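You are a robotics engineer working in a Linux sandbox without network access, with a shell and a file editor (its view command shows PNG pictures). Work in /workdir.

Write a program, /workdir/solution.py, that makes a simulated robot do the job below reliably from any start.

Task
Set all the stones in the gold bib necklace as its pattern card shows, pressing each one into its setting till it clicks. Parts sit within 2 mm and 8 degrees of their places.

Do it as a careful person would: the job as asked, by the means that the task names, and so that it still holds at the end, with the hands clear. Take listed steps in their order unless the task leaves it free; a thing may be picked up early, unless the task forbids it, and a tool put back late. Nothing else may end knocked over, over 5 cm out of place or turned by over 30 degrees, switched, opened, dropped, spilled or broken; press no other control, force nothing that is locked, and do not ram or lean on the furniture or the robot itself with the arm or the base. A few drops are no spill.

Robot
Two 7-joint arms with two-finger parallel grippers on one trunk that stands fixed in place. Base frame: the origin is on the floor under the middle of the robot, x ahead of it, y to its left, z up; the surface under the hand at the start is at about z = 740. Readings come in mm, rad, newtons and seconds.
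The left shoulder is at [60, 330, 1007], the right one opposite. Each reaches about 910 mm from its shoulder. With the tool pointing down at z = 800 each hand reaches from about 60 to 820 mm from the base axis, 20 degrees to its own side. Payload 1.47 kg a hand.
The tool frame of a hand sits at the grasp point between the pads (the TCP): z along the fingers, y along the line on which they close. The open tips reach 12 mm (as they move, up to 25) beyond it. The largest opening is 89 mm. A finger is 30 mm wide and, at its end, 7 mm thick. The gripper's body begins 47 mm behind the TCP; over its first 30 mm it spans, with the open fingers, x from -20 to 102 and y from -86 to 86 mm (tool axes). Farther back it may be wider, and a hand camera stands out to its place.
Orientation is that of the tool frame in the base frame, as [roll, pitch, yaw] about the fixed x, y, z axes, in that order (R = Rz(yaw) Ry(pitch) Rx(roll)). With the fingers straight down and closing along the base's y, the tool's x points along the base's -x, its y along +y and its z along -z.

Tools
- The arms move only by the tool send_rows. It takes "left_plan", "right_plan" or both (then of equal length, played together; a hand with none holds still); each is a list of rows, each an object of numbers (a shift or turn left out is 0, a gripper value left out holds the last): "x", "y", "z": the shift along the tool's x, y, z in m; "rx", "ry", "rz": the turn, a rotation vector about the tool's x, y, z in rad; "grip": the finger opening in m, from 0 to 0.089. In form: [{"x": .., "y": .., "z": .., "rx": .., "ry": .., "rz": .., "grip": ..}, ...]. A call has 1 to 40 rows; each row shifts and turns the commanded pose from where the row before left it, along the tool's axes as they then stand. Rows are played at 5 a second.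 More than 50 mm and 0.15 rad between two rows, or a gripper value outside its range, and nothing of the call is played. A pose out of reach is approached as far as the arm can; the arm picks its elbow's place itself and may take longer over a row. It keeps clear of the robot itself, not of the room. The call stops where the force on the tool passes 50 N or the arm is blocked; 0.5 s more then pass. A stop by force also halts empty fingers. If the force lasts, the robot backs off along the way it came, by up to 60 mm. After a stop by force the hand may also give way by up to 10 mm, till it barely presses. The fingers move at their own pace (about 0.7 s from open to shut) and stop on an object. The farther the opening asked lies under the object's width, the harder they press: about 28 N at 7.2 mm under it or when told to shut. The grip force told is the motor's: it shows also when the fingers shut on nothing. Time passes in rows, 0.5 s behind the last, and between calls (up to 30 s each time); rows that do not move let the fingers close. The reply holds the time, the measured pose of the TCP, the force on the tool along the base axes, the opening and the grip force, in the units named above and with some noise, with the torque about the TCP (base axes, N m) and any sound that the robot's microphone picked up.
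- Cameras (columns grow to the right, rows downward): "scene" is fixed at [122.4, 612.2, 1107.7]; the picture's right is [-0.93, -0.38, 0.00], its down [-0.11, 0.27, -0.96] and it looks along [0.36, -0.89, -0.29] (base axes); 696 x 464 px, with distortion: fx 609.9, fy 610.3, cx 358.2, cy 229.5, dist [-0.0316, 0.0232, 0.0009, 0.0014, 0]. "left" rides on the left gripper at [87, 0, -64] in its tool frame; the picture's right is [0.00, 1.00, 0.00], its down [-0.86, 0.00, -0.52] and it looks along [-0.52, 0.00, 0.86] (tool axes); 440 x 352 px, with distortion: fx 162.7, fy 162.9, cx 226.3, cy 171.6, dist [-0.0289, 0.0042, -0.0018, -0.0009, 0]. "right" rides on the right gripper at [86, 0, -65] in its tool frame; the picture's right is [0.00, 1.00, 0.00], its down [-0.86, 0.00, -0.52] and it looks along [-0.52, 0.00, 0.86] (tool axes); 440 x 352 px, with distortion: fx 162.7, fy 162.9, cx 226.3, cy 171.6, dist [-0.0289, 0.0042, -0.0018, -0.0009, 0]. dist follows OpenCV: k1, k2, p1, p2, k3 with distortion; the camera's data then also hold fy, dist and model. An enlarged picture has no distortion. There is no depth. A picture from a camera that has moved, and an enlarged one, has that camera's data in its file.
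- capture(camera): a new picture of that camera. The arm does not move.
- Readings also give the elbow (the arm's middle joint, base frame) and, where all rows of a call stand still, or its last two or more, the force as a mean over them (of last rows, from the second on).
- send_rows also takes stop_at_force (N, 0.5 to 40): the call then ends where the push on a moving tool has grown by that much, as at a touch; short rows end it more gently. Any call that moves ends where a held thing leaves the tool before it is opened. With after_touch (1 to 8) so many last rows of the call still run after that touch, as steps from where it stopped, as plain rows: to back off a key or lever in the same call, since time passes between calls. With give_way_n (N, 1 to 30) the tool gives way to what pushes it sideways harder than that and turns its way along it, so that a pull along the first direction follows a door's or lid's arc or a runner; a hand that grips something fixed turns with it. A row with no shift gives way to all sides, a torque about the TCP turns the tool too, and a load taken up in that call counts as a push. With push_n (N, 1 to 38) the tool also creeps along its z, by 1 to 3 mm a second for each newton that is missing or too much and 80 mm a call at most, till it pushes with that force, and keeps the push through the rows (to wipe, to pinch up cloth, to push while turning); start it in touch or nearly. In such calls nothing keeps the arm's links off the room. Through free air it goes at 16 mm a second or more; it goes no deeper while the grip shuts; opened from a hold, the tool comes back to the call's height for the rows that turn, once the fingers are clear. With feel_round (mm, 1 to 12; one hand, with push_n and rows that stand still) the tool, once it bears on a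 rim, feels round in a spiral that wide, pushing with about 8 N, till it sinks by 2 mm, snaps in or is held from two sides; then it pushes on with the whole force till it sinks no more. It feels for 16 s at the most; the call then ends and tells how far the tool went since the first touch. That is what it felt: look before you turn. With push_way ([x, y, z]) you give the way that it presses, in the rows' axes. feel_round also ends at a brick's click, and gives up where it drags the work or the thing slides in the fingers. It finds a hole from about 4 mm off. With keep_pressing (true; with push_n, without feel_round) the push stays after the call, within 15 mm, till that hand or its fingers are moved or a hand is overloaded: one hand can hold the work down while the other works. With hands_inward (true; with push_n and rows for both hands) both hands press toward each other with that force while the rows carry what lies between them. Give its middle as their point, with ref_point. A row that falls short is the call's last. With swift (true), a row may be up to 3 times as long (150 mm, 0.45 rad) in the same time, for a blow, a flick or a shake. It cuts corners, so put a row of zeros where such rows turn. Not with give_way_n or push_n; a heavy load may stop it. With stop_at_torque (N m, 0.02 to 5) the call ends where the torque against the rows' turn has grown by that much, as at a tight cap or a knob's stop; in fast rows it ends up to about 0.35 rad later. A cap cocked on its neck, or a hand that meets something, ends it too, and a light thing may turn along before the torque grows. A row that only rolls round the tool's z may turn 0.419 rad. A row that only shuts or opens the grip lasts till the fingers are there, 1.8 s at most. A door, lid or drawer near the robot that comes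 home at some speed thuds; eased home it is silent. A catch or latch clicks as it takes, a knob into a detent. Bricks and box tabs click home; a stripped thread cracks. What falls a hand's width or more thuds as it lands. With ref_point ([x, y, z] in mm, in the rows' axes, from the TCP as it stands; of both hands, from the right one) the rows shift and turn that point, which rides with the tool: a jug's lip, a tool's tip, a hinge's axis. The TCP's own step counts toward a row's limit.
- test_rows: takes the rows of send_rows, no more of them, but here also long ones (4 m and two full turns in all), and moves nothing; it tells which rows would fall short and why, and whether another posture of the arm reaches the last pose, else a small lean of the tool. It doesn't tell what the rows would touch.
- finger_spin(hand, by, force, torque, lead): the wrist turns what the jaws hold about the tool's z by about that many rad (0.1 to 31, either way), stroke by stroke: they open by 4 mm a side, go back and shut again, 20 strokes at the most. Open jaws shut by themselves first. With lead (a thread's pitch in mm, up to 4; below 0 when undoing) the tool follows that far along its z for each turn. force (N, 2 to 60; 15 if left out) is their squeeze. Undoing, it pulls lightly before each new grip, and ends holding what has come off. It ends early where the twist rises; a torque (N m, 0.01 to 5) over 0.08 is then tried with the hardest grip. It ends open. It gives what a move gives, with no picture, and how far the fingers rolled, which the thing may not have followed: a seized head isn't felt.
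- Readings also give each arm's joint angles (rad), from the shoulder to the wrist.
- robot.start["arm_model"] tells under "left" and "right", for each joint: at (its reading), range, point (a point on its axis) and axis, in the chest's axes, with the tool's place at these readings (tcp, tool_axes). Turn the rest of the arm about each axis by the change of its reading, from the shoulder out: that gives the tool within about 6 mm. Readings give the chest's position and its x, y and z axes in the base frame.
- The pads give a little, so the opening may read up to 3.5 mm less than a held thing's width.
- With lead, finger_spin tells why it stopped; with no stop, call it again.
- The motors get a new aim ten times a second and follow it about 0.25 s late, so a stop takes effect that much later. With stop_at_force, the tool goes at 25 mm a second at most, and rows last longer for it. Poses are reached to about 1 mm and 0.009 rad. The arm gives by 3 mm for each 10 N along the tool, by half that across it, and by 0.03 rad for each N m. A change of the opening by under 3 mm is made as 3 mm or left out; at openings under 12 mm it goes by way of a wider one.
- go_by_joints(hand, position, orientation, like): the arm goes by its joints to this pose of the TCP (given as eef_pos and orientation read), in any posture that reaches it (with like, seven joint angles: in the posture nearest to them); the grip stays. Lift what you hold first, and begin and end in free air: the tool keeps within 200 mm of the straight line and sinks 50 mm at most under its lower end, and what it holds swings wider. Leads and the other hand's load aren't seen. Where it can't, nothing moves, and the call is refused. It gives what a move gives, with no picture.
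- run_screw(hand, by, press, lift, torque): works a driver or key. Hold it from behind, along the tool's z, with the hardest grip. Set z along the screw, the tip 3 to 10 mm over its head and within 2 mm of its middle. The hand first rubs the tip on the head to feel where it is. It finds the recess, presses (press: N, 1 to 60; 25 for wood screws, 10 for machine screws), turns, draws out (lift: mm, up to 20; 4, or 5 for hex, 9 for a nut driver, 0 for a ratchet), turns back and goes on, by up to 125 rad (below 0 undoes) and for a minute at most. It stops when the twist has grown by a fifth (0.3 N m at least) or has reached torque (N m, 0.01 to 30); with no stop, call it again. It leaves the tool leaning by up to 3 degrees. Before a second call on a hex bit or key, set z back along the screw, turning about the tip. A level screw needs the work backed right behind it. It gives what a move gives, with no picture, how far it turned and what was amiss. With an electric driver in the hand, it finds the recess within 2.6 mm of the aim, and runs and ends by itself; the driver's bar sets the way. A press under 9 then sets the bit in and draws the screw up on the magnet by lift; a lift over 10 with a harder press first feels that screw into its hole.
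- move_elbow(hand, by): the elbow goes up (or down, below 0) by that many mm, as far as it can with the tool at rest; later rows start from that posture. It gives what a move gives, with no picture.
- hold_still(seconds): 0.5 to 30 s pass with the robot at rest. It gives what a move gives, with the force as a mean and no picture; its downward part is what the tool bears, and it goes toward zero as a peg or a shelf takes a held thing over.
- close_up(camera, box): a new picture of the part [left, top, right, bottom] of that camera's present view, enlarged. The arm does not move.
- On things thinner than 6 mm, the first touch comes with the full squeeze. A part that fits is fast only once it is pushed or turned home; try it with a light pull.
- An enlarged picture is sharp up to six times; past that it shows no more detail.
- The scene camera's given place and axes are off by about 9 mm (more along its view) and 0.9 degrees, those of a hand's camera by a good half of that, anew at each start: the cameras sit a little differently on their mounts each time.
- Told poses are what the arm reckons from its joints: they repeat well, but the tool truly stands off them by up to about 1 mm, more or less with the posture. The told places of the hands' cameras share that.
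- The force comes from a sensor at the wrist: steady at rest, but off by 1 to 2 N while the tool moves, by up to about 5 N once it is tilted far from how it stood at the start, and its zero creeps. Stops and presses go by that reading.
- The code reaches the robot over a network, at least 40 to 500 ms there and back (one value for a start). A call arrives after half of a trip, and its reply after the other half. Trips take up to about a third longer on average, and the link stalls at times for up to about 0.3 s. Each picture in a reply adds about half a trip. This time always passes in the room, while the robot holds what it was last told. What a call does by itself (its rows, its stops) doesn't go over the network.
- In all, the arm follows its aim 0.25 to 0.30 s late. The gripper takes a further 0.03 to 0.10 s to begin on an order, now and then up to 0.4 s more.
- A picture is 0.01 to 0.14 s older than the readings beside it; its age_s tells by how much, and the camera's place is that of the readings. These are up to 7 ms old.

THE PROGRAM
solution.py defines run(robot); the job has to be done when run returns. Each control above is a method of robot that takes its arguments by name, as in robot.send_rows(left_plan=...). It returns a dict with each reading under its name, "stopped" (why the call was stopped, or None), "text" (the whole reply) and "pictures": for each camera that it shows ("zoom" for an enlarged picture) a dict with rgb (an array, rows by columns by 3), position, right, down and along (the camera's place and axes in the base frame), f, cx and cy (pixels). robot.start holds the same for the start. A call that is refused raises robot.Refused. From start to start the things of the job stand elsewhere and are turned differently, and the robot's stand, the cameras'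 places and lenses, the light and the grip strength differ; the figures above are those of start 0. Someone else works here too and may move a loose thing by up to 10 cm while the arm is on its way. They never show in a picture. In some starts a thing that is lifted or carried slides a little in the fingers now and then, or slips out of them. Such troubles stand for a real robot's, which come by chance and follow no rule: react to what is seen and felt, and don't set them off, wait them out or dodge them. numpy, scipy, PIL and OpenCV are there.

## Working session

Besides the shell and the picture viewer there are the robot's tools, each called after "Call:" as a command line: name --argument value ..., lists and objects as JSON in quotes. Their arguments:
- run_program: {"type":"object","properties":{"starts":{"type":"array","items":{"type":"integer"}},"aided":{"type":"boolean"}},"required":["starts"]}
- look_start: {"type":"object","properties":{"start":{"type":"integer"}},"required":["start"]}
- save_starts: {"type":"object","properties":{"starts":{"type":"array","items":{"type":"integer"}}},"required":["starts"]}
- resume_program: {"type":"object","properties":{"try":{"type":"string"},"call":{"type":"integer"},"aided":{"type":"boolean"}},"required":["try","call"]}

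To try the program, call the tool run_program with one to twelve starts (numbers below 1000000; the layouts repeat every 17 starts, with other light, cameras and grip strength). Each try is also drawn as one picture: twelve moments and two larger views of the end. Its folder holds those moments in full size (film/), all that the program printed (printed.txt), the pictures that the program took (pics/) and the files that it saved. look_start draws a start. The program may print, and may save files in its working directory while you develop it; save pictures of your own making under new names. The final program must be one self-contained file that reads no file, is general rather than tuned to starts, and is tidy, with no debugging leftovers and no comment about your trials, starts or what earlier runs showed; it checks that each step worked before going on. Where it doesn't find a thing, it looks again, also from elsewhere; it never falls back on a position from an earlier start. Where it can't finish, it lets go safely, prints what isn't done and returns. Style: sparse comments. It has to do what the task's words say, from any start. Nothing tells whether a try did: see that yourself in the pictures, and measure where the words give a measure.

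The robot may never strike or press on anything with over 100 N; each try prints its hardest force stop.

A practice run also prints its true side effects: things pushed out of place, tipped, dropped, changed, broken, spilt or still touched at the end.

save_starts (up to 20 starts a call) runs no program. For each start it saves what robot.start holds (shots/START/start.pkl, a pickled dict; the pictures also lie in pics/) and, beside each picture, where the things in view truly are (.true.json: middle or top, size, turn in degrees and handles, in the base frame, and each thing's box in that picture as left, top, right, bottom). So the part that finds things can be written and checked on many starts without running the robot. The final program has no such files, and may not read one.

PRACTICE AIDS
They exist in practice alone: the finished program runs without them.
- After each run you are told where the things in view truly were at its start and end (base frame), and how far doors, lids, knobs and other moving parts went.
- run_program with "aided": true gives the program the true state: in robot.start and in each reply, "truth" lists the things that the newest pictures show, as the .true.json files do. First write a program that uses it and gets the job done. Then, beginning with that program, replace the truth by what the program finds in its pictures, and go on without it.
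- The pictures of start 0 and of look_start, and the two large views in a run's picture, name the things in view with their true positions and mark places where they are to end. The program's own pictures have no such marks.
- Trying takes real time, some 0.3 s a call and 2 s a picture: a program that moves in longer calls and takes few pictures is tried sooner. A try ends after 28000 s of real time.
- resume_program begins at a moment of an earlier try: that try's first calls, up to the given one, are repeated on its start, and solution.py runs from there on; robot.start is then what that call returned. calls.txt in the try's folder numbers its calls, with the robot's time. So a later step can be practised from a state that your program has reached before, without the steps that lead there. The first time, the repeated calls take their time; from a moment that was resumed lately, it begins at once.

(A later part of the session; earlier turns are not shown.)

View /tmp/m.png

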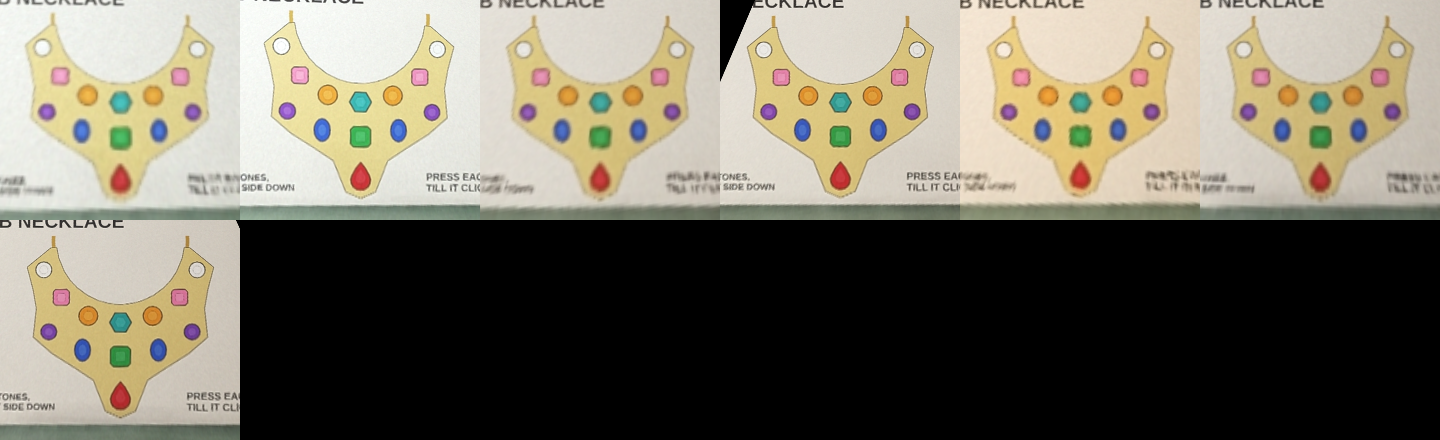

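```bash
cd /workdir; ls; ls dev dev/src; for f in dev/src/a_base.py dev/src/b_model.py dev/src/c_arm.py; do echo "#### $f"; cat $f; done
```

```text
dev
pics
runs
shots
solution.py
start0
dev:
ba0.py
ba1.py
e1.py
e2.py
e3.py
e4.py
e5.py
e6.py
k1.py
logwrap.py
mont.py
off.py
patch.py
setfit.py
src
t1.py
t2.py
t3.py
t4.py
t5.py
t6.py
v0.py
xlib.py

dev/src:
a_base.py
b_model.py
c_arm.py
d_view.py
e_bib.py
f_card.py
g_stones.py
#### dev/src/a_base.py
"""Sets the stones of the bib necklace as its pattern card shows. Units: mm, rad, N."""
from dataclasses import dataclass

import cv2
import numpy as np
from scipy import ndimage, optimize
from scipy.spatial.transform import Rotation

UP = np.array([0., 0., 1.])
TABLE = 740.
DEG = np.pi / 180


class Trouble(Exception):
    pass


def unit(v):
    return v / np.linalg.norm(v, axis=-1, keepdims=True)


def wrap(angle, period=2 * np.pi):
    return (angle + period / 2) % period - period / 2


def rotation(vector):
    return cv2.Rodrigues(np.asarray(vector, float))[0]


def spin(angle):
    return rotation(angle * UP)


def level(angle):
    return np.array([np.cos(angle), np.sin(angle), 0.])


def at_height(points, z):
    points = np.asarray(points, float)[..., :2]
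    return np.concatenate([points, np.full(points.shape[:-1] + (1,), z)], -1)


def attitude(heading, lean=0.):
    """Tool axes with the camera's side facing `heading` and raised by `lean`; the jaws close level."""
    return Rotation.from_euler('ZXY', [heading, np.pi, lean]).as_matrix()

#### dev/src/b_model.py

# ---------------------------------------------------------------- the parts
# The bib's frame: origin in the middle of the neck opening, x away from the pendant, z on the plate.

STONE_HEIGHT = 11.45
CROWN = ((0., 1.), (7.5, 1.), (10.1, 0.8), (STONE_HEIGHT, 0.52))
PLATE = 3.0
RIM = 3.4
RESTING = 1.8
SEATED = 0.5


def mirrored(half):
    half = np.array(half, float)
    return np.vstack([half, half[half[:, 1] > 0][::-1] * [1, -1]])


def ellipse(a, b, corners=16, phase=0.):
    angles = phase + np.arange(corners) * 2 * np.pi / corners
    return np.c_[a * np.cos(angles), b * np.sin(angles)]


def square(half, flat=0.7):
    return half * mirrored([(1, flat), (flat, 1), (-flat, 1), (-1, flat)])


class Cut:
    """A stone's shape: its outline, how often it repeats in a turn, and the lines the jaws can hold it on."""

    def __init__(self, name, outline, repeats, holds):
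        self.name, self.outline, self.period = name, outline, 2 * np.pi / repeats
        self.holds = np.array(holds) * DEG
        rings = np.array([at_height(outline * scale, z) for z, scale in CROWN])
        self.corners = rings.reshape(-1, 3)
        ahead = np.roll(rings, -1, 1)
        facets = unit(np.cross(ahead[:-1] - rings[:-1], rings[1:] - rings[:-1]))
        lid = np.tile(UP, (1, len(outline), 1))
        faces = np.concatenate([-lid, facets, lid])
        edges = [np.stack([rings, ahead, faces[:-1], faces[1:]], 2),
                 np.stack([rings[:-1], rings[1:], facets, np.roll(facets, 1, 1)], 2)]
        edges = np.concatenate(edges).reshape(-1, 4, 3)
        lengths = np.linalg.norm(edges[:, 1] - edges[:, 0], axis=1)
        counts = np.maximum(1, (lengths / 0.9).astype(int))
        shares = np.concatenate([(np.arange(n) + 1) / (n + 1) for n in counts])
        edges = edges.repeat(counts, 0)
        self.points = edges[:, 0] + shares[:, None] * (edges[:, 1] - edges[:, 0])
        self.tangents = unit(edges[:, 1] - edges[:, 0])
        self.faces = edges[:, 2:]

    def width(self, angle):
        return np.ptp(self.outline @ level(angle)[:2])


ANY_WAY = np.arange(8) * 22.5
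SMALL_ROUND = Cut('small round', ellipse(8, 8), 16, ANY_WAY)
BIG_ROUND = Cut('big round', ellipse(9.5, 9.5), 16, ANY_WAY)
OVAL = Cut('oval', ellipse(11, 8), 2, (90, 0))
HEXAGON = Cut('hexagon', ellipse(11, 11, 6, np.pi / 6), 6, (0, 60, 120))
SMALL_SQUARE = Cut('small square', square(8), 4, (0, 90, 45, 135))
BIG_SQUARE = Cut('big square', square(10), 4, (0, 90, 45, 135))
TEARDROP = Cut('teardrop', mirrored([(14.1, 0), (8.6, 4.45), (2.35, 8.05), (-2.9, 10), (-7.1, 9.55), (-10.7, 7.45),
                                     (-13.15, 4.05), (-14.05, 0)]), 1, (90, 0))

# Cut, distance from the neck's middle and bearing. Those that the jaws can hold in fewest ways come first.
LAYOUT = ((HEXAGON, 82, 0), (BIG_SQUARE, 116, 0), (OVAL, 116, 19), (OVAL, 116, -19), (TEARDROP, 155, 0),
          (SMALL_SQUARE, 82, 46), (SMALL_SQUARE, 82, -46), (BIG_ROUND, 82, 23), (BIG_ROUND, 82, -23),
          (SMALL_ROUND, 116, 38), (SMALL_ROUND, 116, -38), (SMALL_ROUND, 82, 69), (SMALL_ROUND, 82, -69))
SEATS = [np.array([-r * np.cos(a * DEG), r * np.sin(a * DEG), 0.]) for _, r, a in LAYOUT]
BIB_EDGE = mirrored([(-9.24, 71.17), (-26.91, 92.67), (-48.41, 86.97), (-68.00, 83.41), (-96.37, 86.52),
                     (-112.98, 67.53), (-125.45, 47.39), (-139.03, 26.67), (-170.09, 14.46), (-176.3, 0)])
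NECK_EDGE = np.array([63.75 * level(a * DEG)[:2] - [0.65, 0] for a in range(260, 99, -5)])
BIB_OUTLINE = np.vstack([BIB_EDGE, NECK_EDGE])
BIB_MIDDLE = np.array([-85., 0., 0.])


@dataclass
class Pose:
    pos: np.ndarray
    rot: np.ndarray

    def __call__(self, points):
        return np.asarray(points) @ self.rot.T + self.pos

    def __matmul__(self, other):
        return Pose(self(other.pos), self.rot @ other.rot)

    def inverse(self):
        return Pose(-self.pos @ self.rot, self.rot.T)

    @property
    def yaw(self):
        return np.arctan2(self.rot[1, 0], self.rot[0, 0])

    @property
    def tilt(self):
        return np.arccos(np.clip(self.rot[2, 2], -1, 1))


def standing(x, y, z, yaw):
    return Pose(np.array([x, y, z], float), spin(yaw))

#### dev/src/c_arm.py

# ---------------------------------------------------------------- the arm

TIP = 25.
CAMERA_AT = np.array([86.2, 0., -65.])
CAMERA_PITCH = 31.1 * DEG
SHOULDER = np.array([60., -330., 1007.])
HEADING_LIMIT = 122 * DEG


class Arm:
    """The right arm. Its aim is [x, y, z, heading, lean]."""

    def __init__(self, robot):
        self.robot = robot
        self.clicked = False
        self.read(robot.start)
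        self.adopt_reading()

    def read(self, reply):
        self.pos = np.array(reply['right_eef_pos'], float)
        self.rot = Rotation.from_euler('xyz', reply['right_orientation']).as_matrix()
        self.force = np.array(reply.get('right_mean force', reply['right_contact_force']), float)
        self.width = reply['right_gripper_width']
        self.squeeze = reply['right_gripper_force']
        self.roll = reply['right_joint angles'][6]
        self.clicked |= any(sound in str(reply.get('heard')) for sound in ('snap', 'click'))

    def adopt_reading(self):
        heading = np.arctan2(self.rot[0, 1], -self.rot[1, 1])
        heading = wrap(heading + self.roll) - self.roll
        self.aim = np.r_[self.pos, heading, np.arctan2(self.rot[2, 0], -self.rot[2, 2])]
        self.aim_rot = self.rot

    def move(self, pos=None, heading=None, lean=None, grip=None, step=30., feel=None, rest=0):
        """Goes in a straight line. Returns False if the move was stopped."""
        start, goal = self.aim, self.aim.copy()
        for part, value in ((slice(3), pos), (3, heading), (4, lean)):
            if value is not None:
                goal[part] = value
        span = goal - start
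        count = int(np.ceil(max(np.linalg.norm(span[:3]) / step, np.hypot(*span[3:]) / 0.095, 1)))
        shares = np.arange(1, count + 1) / count
        if not feel:
            shares = shares ** 2 * (3 - 2 * shares)
        rows = []
        for share in np.r_[shares, np.ones(rest)]:
            aim = start + share * span
            rot = attitude(*aim[3:])
            shift = self.aim_rot.T @ (aim - self.aim)[:3] / 1000
            twist = Rotation.from_matrix(self.aim_rot.T @ rot).as_rotvec()
            rows.append(dict(zip(('x', 'y', 'z', 'rx', 'ry', 'rz'), np.r_[shift, twist].round(7).tolist())))
            if grip is not None:
                rows[-1]['grip'] = float(np.clip(grip, 0, 88)) / 1000
            self.aim, self.aim_rot = aim, rot
        options = {'stop_at_force': feel} if feel else {}
        for first in range(0, len(rows), 40):
            reply = self.robot.send_rows(right_plan=rows[first:first + 40], **options)
            self.read(reply)
            if reply['stopped']:
                if "row's line" in reply['stopped'] and not span[3:].any():
                    way = unit(span[:3])
                    self.aim = np.r_[start[:3] + way * (way @ (self.pos - start[:3])), start[3:]]
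                else:
                    self.adopt_reading()
                return False
        return True

    def shift(self, by, **options):
        return self.move(self.aim[:3] + by, **options)

    def grip(self, width):
        return self.move(grip=width, rest=2)

    def touch(self, depth, force=3.):
        """Sinks by up to `depth`; tells whether it met something."""
        return not self.shift(-depth * UP, step=1., feel=force)

    def settle(self, pos, within=0.3, tries=5):
        """Works off the joints' play until the tool stands over `pos`."""
        for _ in range(tries):
            miss = at_height(pos - self.pos, 0.)
            if np.linalg.norm(miss) < within:
                break
            self.shift(0.8 * miss)
```

```bash
cd /workdir; for f in dev/src/d_view.py dev/src/e_bib.py dev/src/f_card.py dev/src/g_stones.py; do echo "#### $f"; cat $f; done
```

```text
#### dev/src/d_view.py

# ---------------------------------------------------------------- the hand camera

class View:
    """A picture with its camera. `mount` is the camera's shift and turn against its told place."""

    def __init__(self, picture, told, mount):
        self.rgb, self.told = picture.get('rgb'), told
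        self.focus = np.array([picture['f'], picture.get('fy', picture['f'])])
        self.centre = np.array([picture['cx'], picture['cy']])
        self.dist = picture.get('dist')
        self.remount(mount)

    def remount(self, mount):
        self.pose = self.told @ Pose(mount[:3], rotation(mount[3:]))

    def project(self, points):
        seen = (points - self.pose.pos) @ self.pose.rot
        flat = seen[..., :2] / np.maximum(seen[..., 2:], 1.)
        if self.dist is not None:
            k1, k2, p1, p2, _ = self.dist
            x, y = flat[..., 0], flat[..., 1]
            r = np.minimum(x * x + y * y, 9.)
            gain = 1 + r * (k1 + r * k2)
            flat = np.stack([x * gain + 2 * p1 * x * y + p2 * (r + 2 * x * x),
                             y * gain + 2 * p2 * x * y + p1 * (r + 2 * y * y)], -1)
        return self.centre + self.focus * flat

    def ground(self, pixels, z):
        """Where the rays of an enlarged picture meet the height z."""
        rays = at_height((pixels - self.centre) / self.focus, 1.) @ self.pose.rot.T
        return self.pose.pos + rays * (z - self.pose.pos[2]) / np.minimum(rays[..., 2:], -1e-3)

    def shows(self, pixels):
        return ((pixels > 2) & (pixels < np.array(self.rgb.shape[1::-1]) - 3)).all(-1)

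    def mask(self, *bodies):
        """The pixels that these convex bodies cover."""
        mask = np.zeros(self.rgb.shape[:2], np.uint8)
        for corners in bodies:
            pixels = np.clip(self.project(corners), -9999, 9999).round().astype(np.int32)
            cv2.fillConvexPoly(mask, cv2.convexHull(pixels), 1)
        return mask


def sample(image, pixels):
    """Bilinear values at a line or grid of pixels."""
    grid = np.atleast_2d(pixels).astype(np.float32).reshape(len(pixels), -1, 2)
    values = cv2.remap(image, grid, None, cv2.INTER_LINEAR)
    return values.reshape(pixels.shape[:-1] + image.shape[2:])


def box(x, y, z):
    return np.array([(a, b, c) for a in x for b in y for c in z], float)


def told_pose(picture):
    axes = np.array([picture['right'], picture['down'], picture['along']], float).T
    return Pose(np.array(picture['position'], float), Rotation.from_matrix(axes).as_matrix())


class Eye:
    def __init__(self, robot, arm):
        self.robot, self.arm = robot, arm
        self.lens = robot.start['pictures']['right']
        self.on_tool = Pose(CAMERA_AT, arm.rot.T @ told_pose(self.lens).rot)
        self.mount = np.zeros(6)
        self.offset = np.zeros(3)

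    def look(self, points=None):
        """A picture, enlarged to frame the points if there are any."""
        tool = Pose(self.arm.pos, self.arm.rot)
        if points is None:
            picture = self.robot.capture(camera='right')['pictures']['right']
        else:
            pixels = View(self.lens, tool @ self.on_tool, self.mount).project(points)
            size = np.array(self.lens['rgb'].shape[1::-1])
            low, high = np.clip([pixels.min(0), pixels.max(0)], 0, size)
            half = size / 2 * np.clip(((high - low) / size).max(), 0.17, 0.9)
            middle = np.clip((low + high) / 2, half, size - half)
            frame = np.r_[middle - half, middle + half].round().astype(int).tolist()
            picture = self.robot.close_up(camera='right', box=frame)['pictures']['zoom']
        told = told_pose(picture)
        told.pos -= self.offset
        tool.rot = told.rot @ self.on_tool.rot.T
        view = View(picture, told, self.mount)
        view.tool = tool
        view.free = 1 - view.mask(*(tool(part) for part in finger_shapes(self.arm.width)))
        return view


def finger_shapes(opening):
    """Bodies that hold the fingers and their links, in the tool's frame, with a little to spare."""
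    inner, shapes = opening / 2 - 1, []
    for side in (1, -1):
        shapes.append(box((-16, 16), side * np.array([inner, inner + 9]), (-25, TIP + 1)))
        shapes.append(box((-16, 16), side * np.array([inner, inner + 17]), (-25, 13)))
        shapes.append(np.vstack([box((-16, 16), side * np.array([inner, inner + 20]), [-12]),
                                 box((-8, 8), side * np.array([0, 56 + opening / 3]), [-45])]))
    return shapes + [box((-25, 25), (-55, 55), (-60, -45))]

#### dev/src/e_bib.py

# ---------------------------------------------------------------- finding the bib

def edge_samples(corners, keep_off):
    points, normals = [], []
    for a, b in zip(corners[:-1], corners[1:]):
        way = unit(b - a)
        steps = np.arange(keep_off, np.linalg.norm(b - a) - keep_off, 1.)
        points.append(a + steps[:, None] * way)
        normals.append(np.tile([way[1], -way[0]], (len(steps), 1)))
    return at_height(np.vstack(points), 0.), at_height(np.vstack(normals), 0.)


EDGE_POINTS, EDGE_NORMALS = (np.vstack(part) for part in zip(edge_samples(BIB_EDGE[1:-1], 2.),
                                                             edge_samples(NECK_EDGE[1:-1], 0.3)))


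def spot_bib(view, z=TABLE + 22, cell=3.):
    """Matches the bright bib on its dark board anywhere in a picture. Gives the match and the pose."""
    corner = view.pose.pos[:2] - 150 * cell
    grid = at_height(corner + cell * np.moveaxis(np.mgrid[:300, :300], 0, -1), z)
    pixels = view.project(grid)
    plan = np.sqrt(sample(view.rgb, pixels)[..., 0].astype(np.float32))
    plan[sample(view.free, pixels) == 0] = plan.mean()
    plan += np.indices(plan.shape).sum(0) % 2 * 0.5
    best = (-1., None)
    for yaw in np.arange(0, 360, 4) * DEG:
        outline = (at_height(BIB_OUTLINE, 0.) - BIB_MIDDLE) @ spin(yaw).T / cell + 45
        shape = np.zeros((91, 91), np.uint8)
        cv2.fillPoly(shape, [(16 * outline[:, 1::-1]).round().astype(np.int32)], 1, shift=4)
        near = cv2.dilate(shape, cv2.getStructuringElement(cv2.MORPH_ELLIPSE, (13, 13)))
        match = cv2.matchTemplate(plan, shape.astype(np.float32), cv2.TM_CCOEFF_NORMED, mask=near.astype(np.float32))
        row, column = np.unravel_index(match.argmax(), match.shape)
        if match.max() > best[0]:
            best = (match.max(), Pose(grid[row + 45, column + 45] - spin(yaw) @ BIB_MIDDLE, spin(yaw)))
    return best


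def find_bib_edge(view, bib, reach):
    """Pixels of the bib's edge where it faces away from the camera, with the index of their model points."""
    points, normals = bib(EDGE_POINTS), EDGE_NORMALS @ bib.rot.T
    pixels = view.project(points)
    along = unit(view.project(points + np.cross(UP, normals)) - pixels)
    outward = view.project(points + normals) - pixels
    outward -= along * (outward * along).sum(1, keepdims=True)
    limit = np.clip(reach * np.linalg.norm(outward, axis=1), 2., 25.)
    steps = np.arange(-29, 29.1, 0.25)
    lines = pixels[:, None] + steps[:, None] * unit(outward)[:, None]
    red = sample(cv2.GaussianBlur(view.rgb[..., 0].astype(np.float32), (0, 0), 0.5), lines)
    inside, outside = red[:, :-24], red[:, 24:]
    drop = (red[:, 8:-16] - red[:, 16:-8]) / (inside + outside + 40)
    drop[np.abs(steps[12:-12]) > limit[:, None]] = 0
    rows, peak = np.arange(len(points)), drop.argmax(1)
    inside, outside = inside[rows, peak], outside[rows, peak]
    window = red[rows[:, None], peak[:, None] + np.arange(25)]
    share = np.clip((window - outside[:, None]) / np.maximum(inside - outside, 1)[:, None], 0, 1)
    found = pixels + (steps[peak] + 0.25 * (share.sum(1) - 0.5))[:, None] * unit(outward)
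    good = (((points - view.pose.pos) * normals).sum(1) > 0) & (inside > 1.35 * outside + 12)
    good &= view.shows(lines[rows, peak]) & view.shows(lines[rows, peak + 24])
    good &= sample(cv2.erode(view.free, np.ones((7, 7), np.uint8)), found) > 0
    return rows[good], found[good], inside[good]

#### dev/src/f_card.py

# ---------------------------------------------------------------- reading the card

def tint(rgb, white):
    """A colour without its brightness and without the cast of the light."""
    rgb = (np.asarray(rgb, float) + 4) / white
    return rgb / rgb.max(-1, keepdims=True)


def whitening(mask):
    """The affine map that takes a round unit blob to the mask's mean and spread."""
    points = np.argwhere(mask)[:, ::-1]
    values, axes = np.linalg.eigh(np.cov(points.T))
    return np.vstack([np.c_[axes * np.sqrt(values) @ axes.T, points.mean(0)], [0, 0, 1]])


def read_card(rgb):
    """Finds the drawn bib in an upright picture. Gives the paper's colour and the tint at each seat, or None."""
    def drawn(points):
        return np.array([120., 20.]) - np.asarray(points, float)[:, 1::-1]

    shape = np.zeros((220, 240), np.float32)
    cv2.fillPoly(shape, [drawn(BIB_OUTLINE).round().astype(np.int32)], 1)
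    pierced = shape.copy()
    for (cut, *_), seat in zip(LAYOUT, SEATS):
        cv2.fillPoly(pierced, [drawn(cut.outline + seat[:2]).round().astype(np.int32)], 0)
    red, green, blue = np.moveaxis(cv2.GaussianBlur(rgb, (0, 0), 0.8).astype(float) + 1, 2, 0)
    best, best_warp = 0.85, None
    for limit in (0.5, 0.58, 0.66, 0.74):
        yellow = (blue < limit * green) & (green > 0.78 * red) & (green < 1.08 * red)
        labels, _ = ndimage.label(ndimage.binary_fill_holes(ndimage.binary_closing(yellow, iterations=4)))
        for label in np.flatnonzero(np.bincount(labels.ravel())[1:] > 1500) + 1:
            blob = labels == label
            warp = (whitening(blob) @ np.linalg.inv(whitening(shape))).astype(np.float32)
            try:
                for model, seen, blur in ((shape, blob, 31), (pierced, yellow, 31), (pierced, yellow, 9)):
                    match, warp = cv2.findTransformECC(model, seen.astype(np.float32), warp, cv2.MOTION_HOMOGRAPHY,
                                                       (3, 40, 1e-5), None, blur)
            except cv2.error:
                continue
            ends = cv2.perspectiveTransform(drawn(BIB_EDGE)[None], warp)[0]
            if match > best and (ends > -3).all() and (ends < np.array(rgb.shape[1::-1]) + 3).all():
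                best, best_warp = match, warp
    if best_warp is None:
        return None
    flat = cv2.warpPerspective(rgb, best_warp, shape.shape[::-1], flags=cv2.INTER_LINEAR | cv2.WARP_INVERSE_MAP)
    spots = drawn(np.vstack([[-35, 0, 0], SEATS])).round().astype(int)
    paper, *colours = (np.median(flat[y - 3:y + 4, x - 3:x + 4], (0, 1)) for x, y in spots)
    if paper.min() < 90:
        return None
    read_card.dbg = best, flat
    return paper / paper.max(), tint(colours, paper)

#### dev/src/g_stones.py

# ---------------------------------------------------------------- seeing stones

class Edges:
    """The edges in a picture, to which a stone's facets can be fitted."""

    def __init__(self, view):
        self.view = view
        image = cv2.GaussianBlur(np.log(view.rgb.astype(np.float32) + 12), (0, 0), 0.9)
        dx, dy = (cv2.Sobel(image, cv2.CV_32F, *order) / 8 for order in ((1, 0), (0, 1)))
        size = np.sqrt((dx * dx + dy * dy).sum(2)) + 1e-6
        strength = size / (size + 0.03) * size / cv2.dilate(size, np.ones((5, 5), np.uint8)) * view.free
        self.field = np.dstack([(dy * dy - dx * dx).sum(2), -2 * (dx * dy).sum(2)]) * (strength / size ** 2)[..., None]

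    def blurred(self, sigma):
        return cv2.GaussianBlur(self.field, (0, 0), sigma)

    def scale(self, pos):
        return self.view.focus[0] / max((pos - self.view.pose.pos) @ self.view.pose.rot[:, 2], 30.)

    def wire(self, cut, pose):
        """The visible points of a stone's edges, each with its weighted, doubled direction in the picture."""
        sight = unit(pose.inverse()(self.view.pose.pos) - cut.points)
        facing = (cut.faces * sight[:, None]).sum(2)
        seen = facing.max(1) > 0.02
        points = cut.points[seen]
        pixels = self.view.project(pose(points))
        run = (self.view.project(pose(points + 0.1 * cut.tangents[seen])) - pixels) @ [1, 1j]
        weight = np.abs(run) * np.where(facing[seen].min(1) < 0.02, 2., 1.)
        weight *= 0.3 + 0.7 * sample(self.view.free, pixels)
        way = (run / (np.abs(run) + 1e-9)) ** 2 * weight / weight.sum()
        return points, np.c_[way.real, way.imag]

    def score(self, cut, pose):
        points, way = self.wire(cut, pose)
        return (sample(self.field, self.view.project(pose(points))) * way).sum()

    def slide(self, cut, poses, reach):
        """Slides each pose about on its own height. Gives them where they match best, the best first."""
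        shrink = min(1., 2. / self.scale(poses[0].pos))
        field = cv2.resize(self.blurred(0.9 / shrink), None, fx=shrink, fy=shrink, interpolation=cv2.INTER_AREA)
        span = int(reach * self.scale(poses[0].pos) * shrink) + 1
        pad = span + 60
        field = np.pad(field, ((pad, pad), (pad, pad), (0, 0)))
        found = []
        for pose in poses:
            points, way = self.wire(cut, pose)
            cells = ((self.view.project(pose(points)) + 0.5) * shrink + pad).astype(int)[:, ::-1]
            low, high = cells.min(0), cells.max(0) + 1
            if (low < span).any() or (high + span > field.shape[:2]).any():
                continue
            shape = np.zeros((*(high - low), 2), np.float32)
            np.add.at(shape, tuple((cells - low).T), way)
            match = cv2.matchTemplate(field[low[0] - span:high[0] + span, low[1] - span:high[1] + span],
                                      shape, cv2.TM_CCORR)
            shift = (np.array(cv2.minMaxLoc(match)[3]) - span) / shrink
            middle = pose(STONE_HEIGHT / 2 * UP)
            moved = self.view.ground(self.view.project(middle) + shift, middle[2])
            found.append((match.max(), Pose(pose.pos + moved - middle, pose.rot)))
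        return [pose for _, pose in sorted(found, key=lambda item: -item[0])]

    def refine(self, cut, pose, free='xyr', blurs=(0.35, 0.12)):
        """Fits the pose in x, y, r (yaw), d (distance from the camera) and a, b (tilt). Gives score and pose."""
        middle = STONE_HEIGHT / 2 * UP
        moves = dict(zip('xyzabr', np.diag([1, 1, 1, 0.1, 0.1, 0.1])))
        moves['d'] = np.r_[4 * unit(pose(middle) - self.view.pose.pos), 0, 0, 0]
        basis = np.array([moves[name] for name in free])
        for blur in blurs:
            field = self.blurred(max(0.6, blur * self.scale(pose.pos)))
            points, way = self.wire(cut, pose)

            def moved(values):
                change = values @ basis
                rot = rotation(change[3:]) @ pose.rot
                return Pose(pose(middle) + change[:3] - rot @ middle, rot)

            def misfit(values):
                return -(sample(field, self.view.project(moved(values)(points))) * way).sum()

            simplex = np.vstack([np.zeros(len(free)), 1.5 * blur * np.eye(len(free))])
            pose = moved(optimize.minimize(misfit, simplex[0], method='Nelder-Mead', options=dict(
                initial_simplex=simplex, xatol=0.1 * blur, fatol=1e-3, maxfev=400)).x)
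        return self.score(cut, pose), pose

    def find(self, cut, pos, reach, heights=(0.,), yaws=None):
        """The best fit of an upright stone near `pos`."""
        if yaws is None:
            yaws = np.arange(0, cut.period - 0.01, 7.5 * DEG)
        sight = pos - self.view.pose.pos
        poses = [Pose(pos + sight * rise / sight[2], spin(yaw)) for rise in heights for yaw in yaws]
        free = 'xyrd' if len(heights) > 1 else 'xyr'
        fits = [self.refine(cut, pose, free) for pose in self.slide(cut, poses, reach)[:3]]
        return max(fits, key=lambda fit: fit[0], default=(0., poses[0]))


def blobs(view, z):
    """Pixels of stone-sized patches that differ from what lies all round them."""
    scale = view.focus[0] / (view.pose.pos[2] - z)
    image = np.log(cv2.GaussianBlur(view.rgb.astype(np.float32), (0, 0), 2.2 * scale) + 12)
    contrasts = []
    for angle in np.arange(12) * np.pi / 6:
        shift = np.c_[np.eye(2), 18 * scale * level(angle)[:2]]
        beside = cv2.warpAffine(image, shift, image.shape[1::-1], borderMode=cv2.BORDER_REPLICATE)
        brighter = (image - beside).mean(2)
        contrasts.append(np.linalg.norm(image - beside - brighter[..., None], axis=2) + 0.8 * np.maximum(brighter, 0))
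    contrast = cv2.GaussianBlur(np.sort(contrasts, 0)[1], (0, 0), 2.5 * scale) * view.free
    peaks = (contrast == ndimage.maximum_filter(contrast, int(24 * scale))) & (contrast > 0.08)
    return np.argwhere(peaks)[:, ::-1].astype(float), contrast[peaks]


def colour_of(view, cut, pose):
    inside = view.mask(pose(0.8 * cut.corners + UP)) & view.free
    pixels = view.rgb[inside > 0].astype(float)
    if not len(pixels):
        return np.ones(3)
    return np.median(pixels / (pixels.sum(1, keepdims=True) + 1), 0) * np.median(pixels.sum(1))
```

```bash
cd /workdir; for f in dev/off.py dev/t3.py dev/k1.py dev/e6.py dev/logwrap.py dev/mont.py; do echo "#### $f"; cat $f; done
```

```text
#### dev/off.py
"""Offline helpers: load the sources and logged pictures."""
import sys,glob,pickle,numpy as np,cv2,time
np.set_printoptions(suppress=True,precision=3,linewidth=170)
exec(compile(''.join(open(f).read() for f in sorted(glob.glob('/workdir/dev/src/*.py'))),'/tmp/all.py','exec'))
open('/tmp/all.py','w').write(''.join(open(f).read() for f in sorted(glob.glob('/workdir/dev/src/*.py'))))
def loadlog(path):
    L=pickle.load(open(path,'rb'))
    for n,kw,o in L:
        for p in o.get('pictures',{}).values():
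            if 'png' in p: p['rgb']=cv2.imdecode(p.pop('png'),1)
    return L
class Fake:
    def __init__(s,L): s.start=L[0][2]
    def capture(s,**k): return s.o
    close_up=capture
def views(path):
    L=loadlog(path); r=Fake(L); arm=Arm(r); eye=Eye(r,arm); out=[]
    for i,(n,kw,o) in enumerate(L[1:],1):
        if 'right_eef_pos' in o: arm.read(o)
        elif kw.get('camera')=='right':
            r.o=o; v=eye.look(arm.pos[None] if 'box' in kw else None); v.tag=n.split(':')[1]; v.zoom='box' in kw; v.truth=o.get('truth'); v.call=i; v.width=arm.width; out.append(v)
    return eye,out
def save(name,ims,cols=4,scale=1):
    h=max(i.shape[0] for i in ims); w=max(i.shape[1] for i in ims)
    M=np.zeros((h*((len(ims)+cols-1)//cols),w*cols,3),np.uint8)
    for k,i in enumerate(ims):
        if i.ndim==2: i=np.dstack([i]*3)
        M[k//cols*h:k//cols*h+i.shape[0],k%cols*w:k%cols*w+i.shape[1]]=i
    if scale!=1: M=cv2.resize(M,None,fx=scale,fy=scale,interpolation=cv2.INTER_AREA)
    cv2.imwrite(name,M[...,::-1])
def dots(im,px,c=(0,255,0),r=0):
    for p in px: cv2.circle(im,tuple((p*16).round().astype(int).clip(-99999,99999).tolist()),r*16,c,-1,shift=4)
    return im
EXP=sorted(glob.glob('/workdir/runs/00[89]_*/log.pkl'))
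CUTS=[SMALL_ROUND,BIG_ROUND,OVAL,HEXAGON,SMALL_SQUARE,BIG_SQUARE,TEARDROP]
def cutof(t):
    n=t['name'].split()[0]; big=t['size'][0]>17
    return {'round':BIG_ROUND if big else SMALL_ROUND,'square':BIG_SQUARE if big else SMALL_SQUARE,'oval':OVAL,'hexagon':HEXAGON,'teardrop':TEARDROP}[n]
def prep(f):
    eye,V=views(f)
    A=np.concatenate([np.c_[v.tool.rot,np.eye(3)] for v in V]); O=np.array([v.told.pos-v.tool(CAMERA_AT) for v in V])
    b=np.linalg.lstsq(A,O.ravel(),rcond=None)[0][3:]
    x=pickle.load(open(f[:-7]+'cal.pkl','rb')); T={}
    for v in V:
        v.told.pos-=b; v.remount(x[:6])
        for t in v.truth or []:
            if t['name'].endswith(' stone'): T[tuple(t['centre'])]=t
    return V,list(T.values()),standing(*x[6:8],763,x[8])
def drawfit(v,cut,pose,c=(0,255,0),im=None):
    im=v.rgb.copy() if im is None else im
    return dots(im,v.project(pose(Edges(v).wire(cut,pose)[0])),c)
#### dev/t3.py
exec(open('dev/off.py').read())
def prep(f):
    eye,V=views(f)
    A=np.concatenate([np.c_[v.tool.rot,np.eye(3)] for v in V]); O=np.array([v.told.pos-v.tool(CAMERA_AT) for v in V])
    b=np.linalg.lstsq(A,O.ravel(),rcond=None)[0][3:]
    for v in V: v.told.pos-=b
    return eye,V
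def resid(v,bib,M,bias,off):
    idx,px,ins=M; p=bib(EDGE_POINTS[idx]); n=EDGE_NORMALS[idx]@bib.rot.T
    a=v.project(p); t=unit(v.project(p+np.cross(UP,n)*.1)-a); o=v.project(p+.1*n)-a; o=unit(o-t*(o*t).sum(1,keepdims=True))
    return ((px+off-a)*o).sum(1)-bias
ALL=[]
if __name__=='__main__':
  for f in EXP:
    eye,V=prep(f); m,b=spot_bib(V[0]); C=[v for v in V if v.tag=='cal' and v.zoom]
    x=np.r_[np.zeros(6),b.pos[:2],0,0,0,0,np.zeros(3*len(C))]
    def un(x):
        for v in C: v.remount(x[:6])
        return [standing(*(x[6:8]+e[:2]),763+e[2],x[8]) for e in x[12:].reshape(-1,3)]
    for reach in (14,8,4,2,1,1):
        M=[find_bib_edge(v,B,reach) for v,B in zip(C,un(x))]
        def fun(x):
            r=np.concatenate([resid(v,B,m,x[9],x[10:12]*0) for v,B,m in zip(C,un(x),M)]); s=reach/2
            return np.r_[np.sign(r)*s*np.sqrt(np.log1p((r/s)**2)),x[12:]*(3 if reach<2 else 100),x[:3]*.1,x[3:6]*50,x[9:12]]
        x=optimize.least_squares(fun,x,x_scale=np.r_[1,1,1,.01,.01,.01,1,1,.01,np.ones(len(x)-9)],max_nfev=15).x
    R=[resid(v,B,m,x[9],0) for v,B,m in zip(C,un(x),M)]
    print(f[14:26],x[:12],[len(r) for r in R],np.array([np.median(abs(r)) for r in R])); print('   ',x[12:].round(2))
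    for v,B,m,r in zip(C,un(x),M,R):
        blue=sample(v.rgb,v.project(B(EDGE_POINTS-EDGE_NORMALS*1.5)))[m[0],2]
        ALL.append(np.c_[m[0],r+x[9],m[2],blue,r*np.linalg.norm(B(EDGE_POINTS[m[0]])-v.pose.pos,axis=1)/v.focus[0]])
    pickle.dump(x,open(f[:-7]+'cal.pkl','wb'))
  A=np.vstack(ALL)
  for lo in range(40,260,20):
    s=(A[:,2]>=lo)&(A[:,2]<lo+20); print(lo,s.sum(),np.median(A[s,1]).round(2),end=' | ')
  print()
  for lo in range(0,260,30):
    s=(A[:,3]>=lo)&(A[:,3]<lo+30); print(lo,s.sum(),np.median(A[s,1]).round(2),end=' | ')
  print()
  for i in range(0,len(EDGE_POINTS),6):
    s=(A[:,0]>=i)&(A[:,0]<i+6)
    if s.any(): print(EDGE_POINTS[i,:2].round().astype(int).tolist(),np.median(A[s,4]).round(2),end='; ')
#### dev/k1.py
import pickle,sys,glob,numpy as np,cv2
from scipy.spatial.transform import Rotation as Ro
np.set_printoptions(suppress=True,precision=3,linewidth=170)
rot=lambda v:cv2.Rodrigues(np.asarray(v,float))[0]
class K:
    def __init__(s,S):
        m=S['arm_model']['right']; s.at=np.array(m['at']); s.P=np.array(m['point'])+S['chest position']; s.A=np.array(m['axis']); s.A/=np.linalg.norm(s.A,axis=1)[:,None]
        s.p=np.array(m['tcp'])+S['chest position']; s.R=Ro.from_matrix(np.array(m['tool_axes']).T).as_matrix()
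    def fk(s,q):
        R=np.eye(3); t=np.zeros(3); P=[];A=[]
        for p,a,d in zip(s.P,s.A,q-s.at):
            P.append(R@p+t); A.append(R@a); r=rot(a*d); t=t+R@(p-r@p); R=R@r
        P=np.array(P);A=np.array(A); p=R@s.p+t
        return p,R@s.R,np.vstack([np.cross(A,p-P).T,A.T]),P
    def ik(s,q,p,R,W=np.ones(7),n=3):
        for i in range(n):
            p0,R0,J,_=s.fk(q); e=np.r_[p-p0,Ro.from_matrix(R@R0.T).as_rotvec()]
            q=q+W*(np.linalg.pinv(J*W)@e)
        return q
for f in sys.argv[1:]:
    L=pickle.load(open(f,'rb')); k=K(L[0][2]); last=L[0][2]
    for n,kw,o in L[1:26]:
        if 'right_plan' in kw and not o['stopped']:
            q0=q=np.array(last['right_joint angles']); p,R,_,_=k.fk(q)
            for r in kw['right_plan']:
                p=p+R@[r[a]*1000 for a in 'xyz']; R=R@rot([r[a] for a in ('rx','ry','rz')]); q=k.ik(q,p,R)
            qo=np.array(o['right_joint angles']); P=k.fk(qo)
            print(qo-q0,'miss',qo-q,P[3][3].round(),o['right_elbow'],(P[0]-o['right_eef_pos']).round(1))
        if 'right_eef_pos' in o: last=o
#### dev/e6.py

def zoom(robot, arm, P, size):
    v = arm.rot.T @ (np.array(P) - arm.pos) - CAMERA_AT
    z = v @ [-0.5165, 0, 0.8563]
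    u = 226.3 + 162.7 * v[1] / z; w = 171.6 + 162.7 * (v @ [-0.8563, 0, -0.5165]) / z
    a = min(219, max(37.5, 162.7 * size / z / 2)); b = a * 0.8
    u = np.clip(u, a, 440 - a); w = np.clip(w, b, 352 - b)
    return robot.close_up(camera='right', box=[int(u - a), int(w - b), int(u + a), int(w + b)])

def run(robot):
    arm = Arm(robot)
    S = robot.start
    d = np.array([330, 310, 1120]) - S['left_eef_pos']; R = Rotation.from_euler('xyz', S['left_orientation']).as_matrix()
    o = robot.send_rows(left_plan=[dict(zip('xyz', (R.T @ d / 12000).tolist()))] * 12); print(o['left_eef_pos'], o['stopped'])
    def rep(t):
        o = robot.log[-1][2]
        print(t, arm.aim.round(2).tolist(), (arm.pos - arm.aim[:3]).round(1), o['right_joint angles'], o['right_elbow'], o['stopped'], o['clock'])
    arm.move([450, -200, 1030], arm.aim[3] * .85, grip=88); rep('in')
    arm.move(heading=0); rep('turned')
    arm.move([440, -200, 1050], 0, 30 * DEG, rest=2); rep('first')
    robot.tag = 'first'; o = robot.capture(camera='right')
    T = {(t['name'], tuple(t['centre'])): t for t in o['truth'] if 'centre' in t}
    st = [t for t in T.values() if 'stone' in t['name'] and 'tray' not in t['name']]
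    print([(t['name'], t['centre']) for t in T.values() if t not in st], len(st))
    B = [t for t in T.values() if 'bib' in t['name'] or 'neckl' in t['name']]
    O = np.array([B[0]['centre'][0] + 54, B[0]['centre'][1], 762.])
    robot.tag = 'bibzoom'; zoom(robot, arm, O - [80, 0, 0], 300)
    arm.move([O[0] - 130, O[1], 1020], 0, 31 * DEG, grip=0, rest=2); rep('survey')
    robot.tag = 'survey'; robot.capture(camera='right')
    for du in (-190, -10):
        for dv in (-200, 200):
            robot.tag = 'tile'; zoom(robot, arm, O + [du, dv, -15], 290)
    arm.move([O[0] + 15, O[1], 1120], 0, 45 * DEG, grip=88, rest=2); rep('card')
    robot.tag = 'card'; robot.capture(camera='right'); zoom(robot, arm, O + [230, 0, 110], 480)
    arm.move(O + [-100, 0, 260], 0, 0, grip=0)
    for h, z, c in ((0, 130, -90), (-90, 60, -90), (0, 60, -110), (90, 60, -90), (90, 130, -70), (-90, 130, -70)):
        P = O + [-85, 0, z + TIP] - level(h * DEG) * (40 if h else 50)
        arm.move(P, h * DEG, 0, rest=2); rep('cal')
        robot.tag = 'cal'; robot.capture(camera='right'); zoom(robot, arm, O - [85, 0, 0], 230)
    for t in sorted(st, key=lambda t: (t['centre'][1] > O[1], t['centre'][0])):
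        P = np.array(t['centre']) - [0, 0, 6]
        if np.hypot(P[0] - 60, P[1] + 330) > 735: continue
        h = (90 if P[1] < O[1] else -90) * DEG
        if abs(arm.aim[3] - h) > .1:
            arm.move(O + [-85, 0, 90]); arm.move(heading=h, lean=-20 * DEG, grip=30)
        arm.move(P - attitude(h, -20 * DEG) @ [8, 0, TIP] + 75 * UP, h, -20 * DEG, grip=30, rest=2); rep(t['name'])
        robot.tag = 'hi'; zoom(robot, arm, P + 6 * UP, 60)
        arm.shift(-45 * UP, rest=2)
        robot.tag = 'lo'; zoom(robot, arm, P + 6 * UP, 50)
        arm.shift(45 * UP)
    arm.move(O + [-85, 0, 120])
    print('.' * 4000)
#### dev/logwrap.py


import pickle as _pk
class _Log:
    def __init__(s, robot):
        s._r = robot; s.start = robot.start; s.Refused = robot.Refused; s.log = [('start', {}, robot.start)]; s.tag = ''
    def __getattr__(s, name):
        def call(**kw):
            o = getattr(s._r, name)(**kw)
            s.log.append((name + ':' + s.tag, kw, o))
            return o
        return call
_run = run
def run(robot):
    r = _Log(robot)
    try:
        _run(r)
    finally:
        for n, kw, o in r.log:
            for p in o.get('pictures', {}).values():
                p['png'] = cv2.imencode('.png', p.pop('rgb'))[1]
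        _pk.dump(r.log, open('log.pkl', 'wb'))
#### dev/mont.py
import sys,glob
from PIL import Image, ImageDraw
def mont(files,out,cols=4,scale=1):
    ims=[Image.open(f).convert('RGB') for f in files]
    w=max(i.width for i in ims); h=max(i.height for i in ims)
    w=min(w,440);h=min(h,352)
    M=Image.new('RGB',(int(w*scale)*cols,int(h*scale)*((len(ims)+cols-1)//cols)))
    for k,(i,f) in enumerate(zip(ims,files)):
        i=i.resize((int(w*scale),int(h*scale)),Image.LANCZOS) if (i.width>440 or scale!=1) else i
        ImageDraw.Draw(i).text((2,2),f.split('/')[-1][:-4],fill=(255,255,0))
        M.paste(i,((k%cols)*int(w*scale),(k//cols)*int(h*scale)))
    M.save(out)
if __name__=='__main__':
    mont(sys.argv[4:],sys.argv[1],int(sys.argv[2]),float(sys.argv[3]))
```

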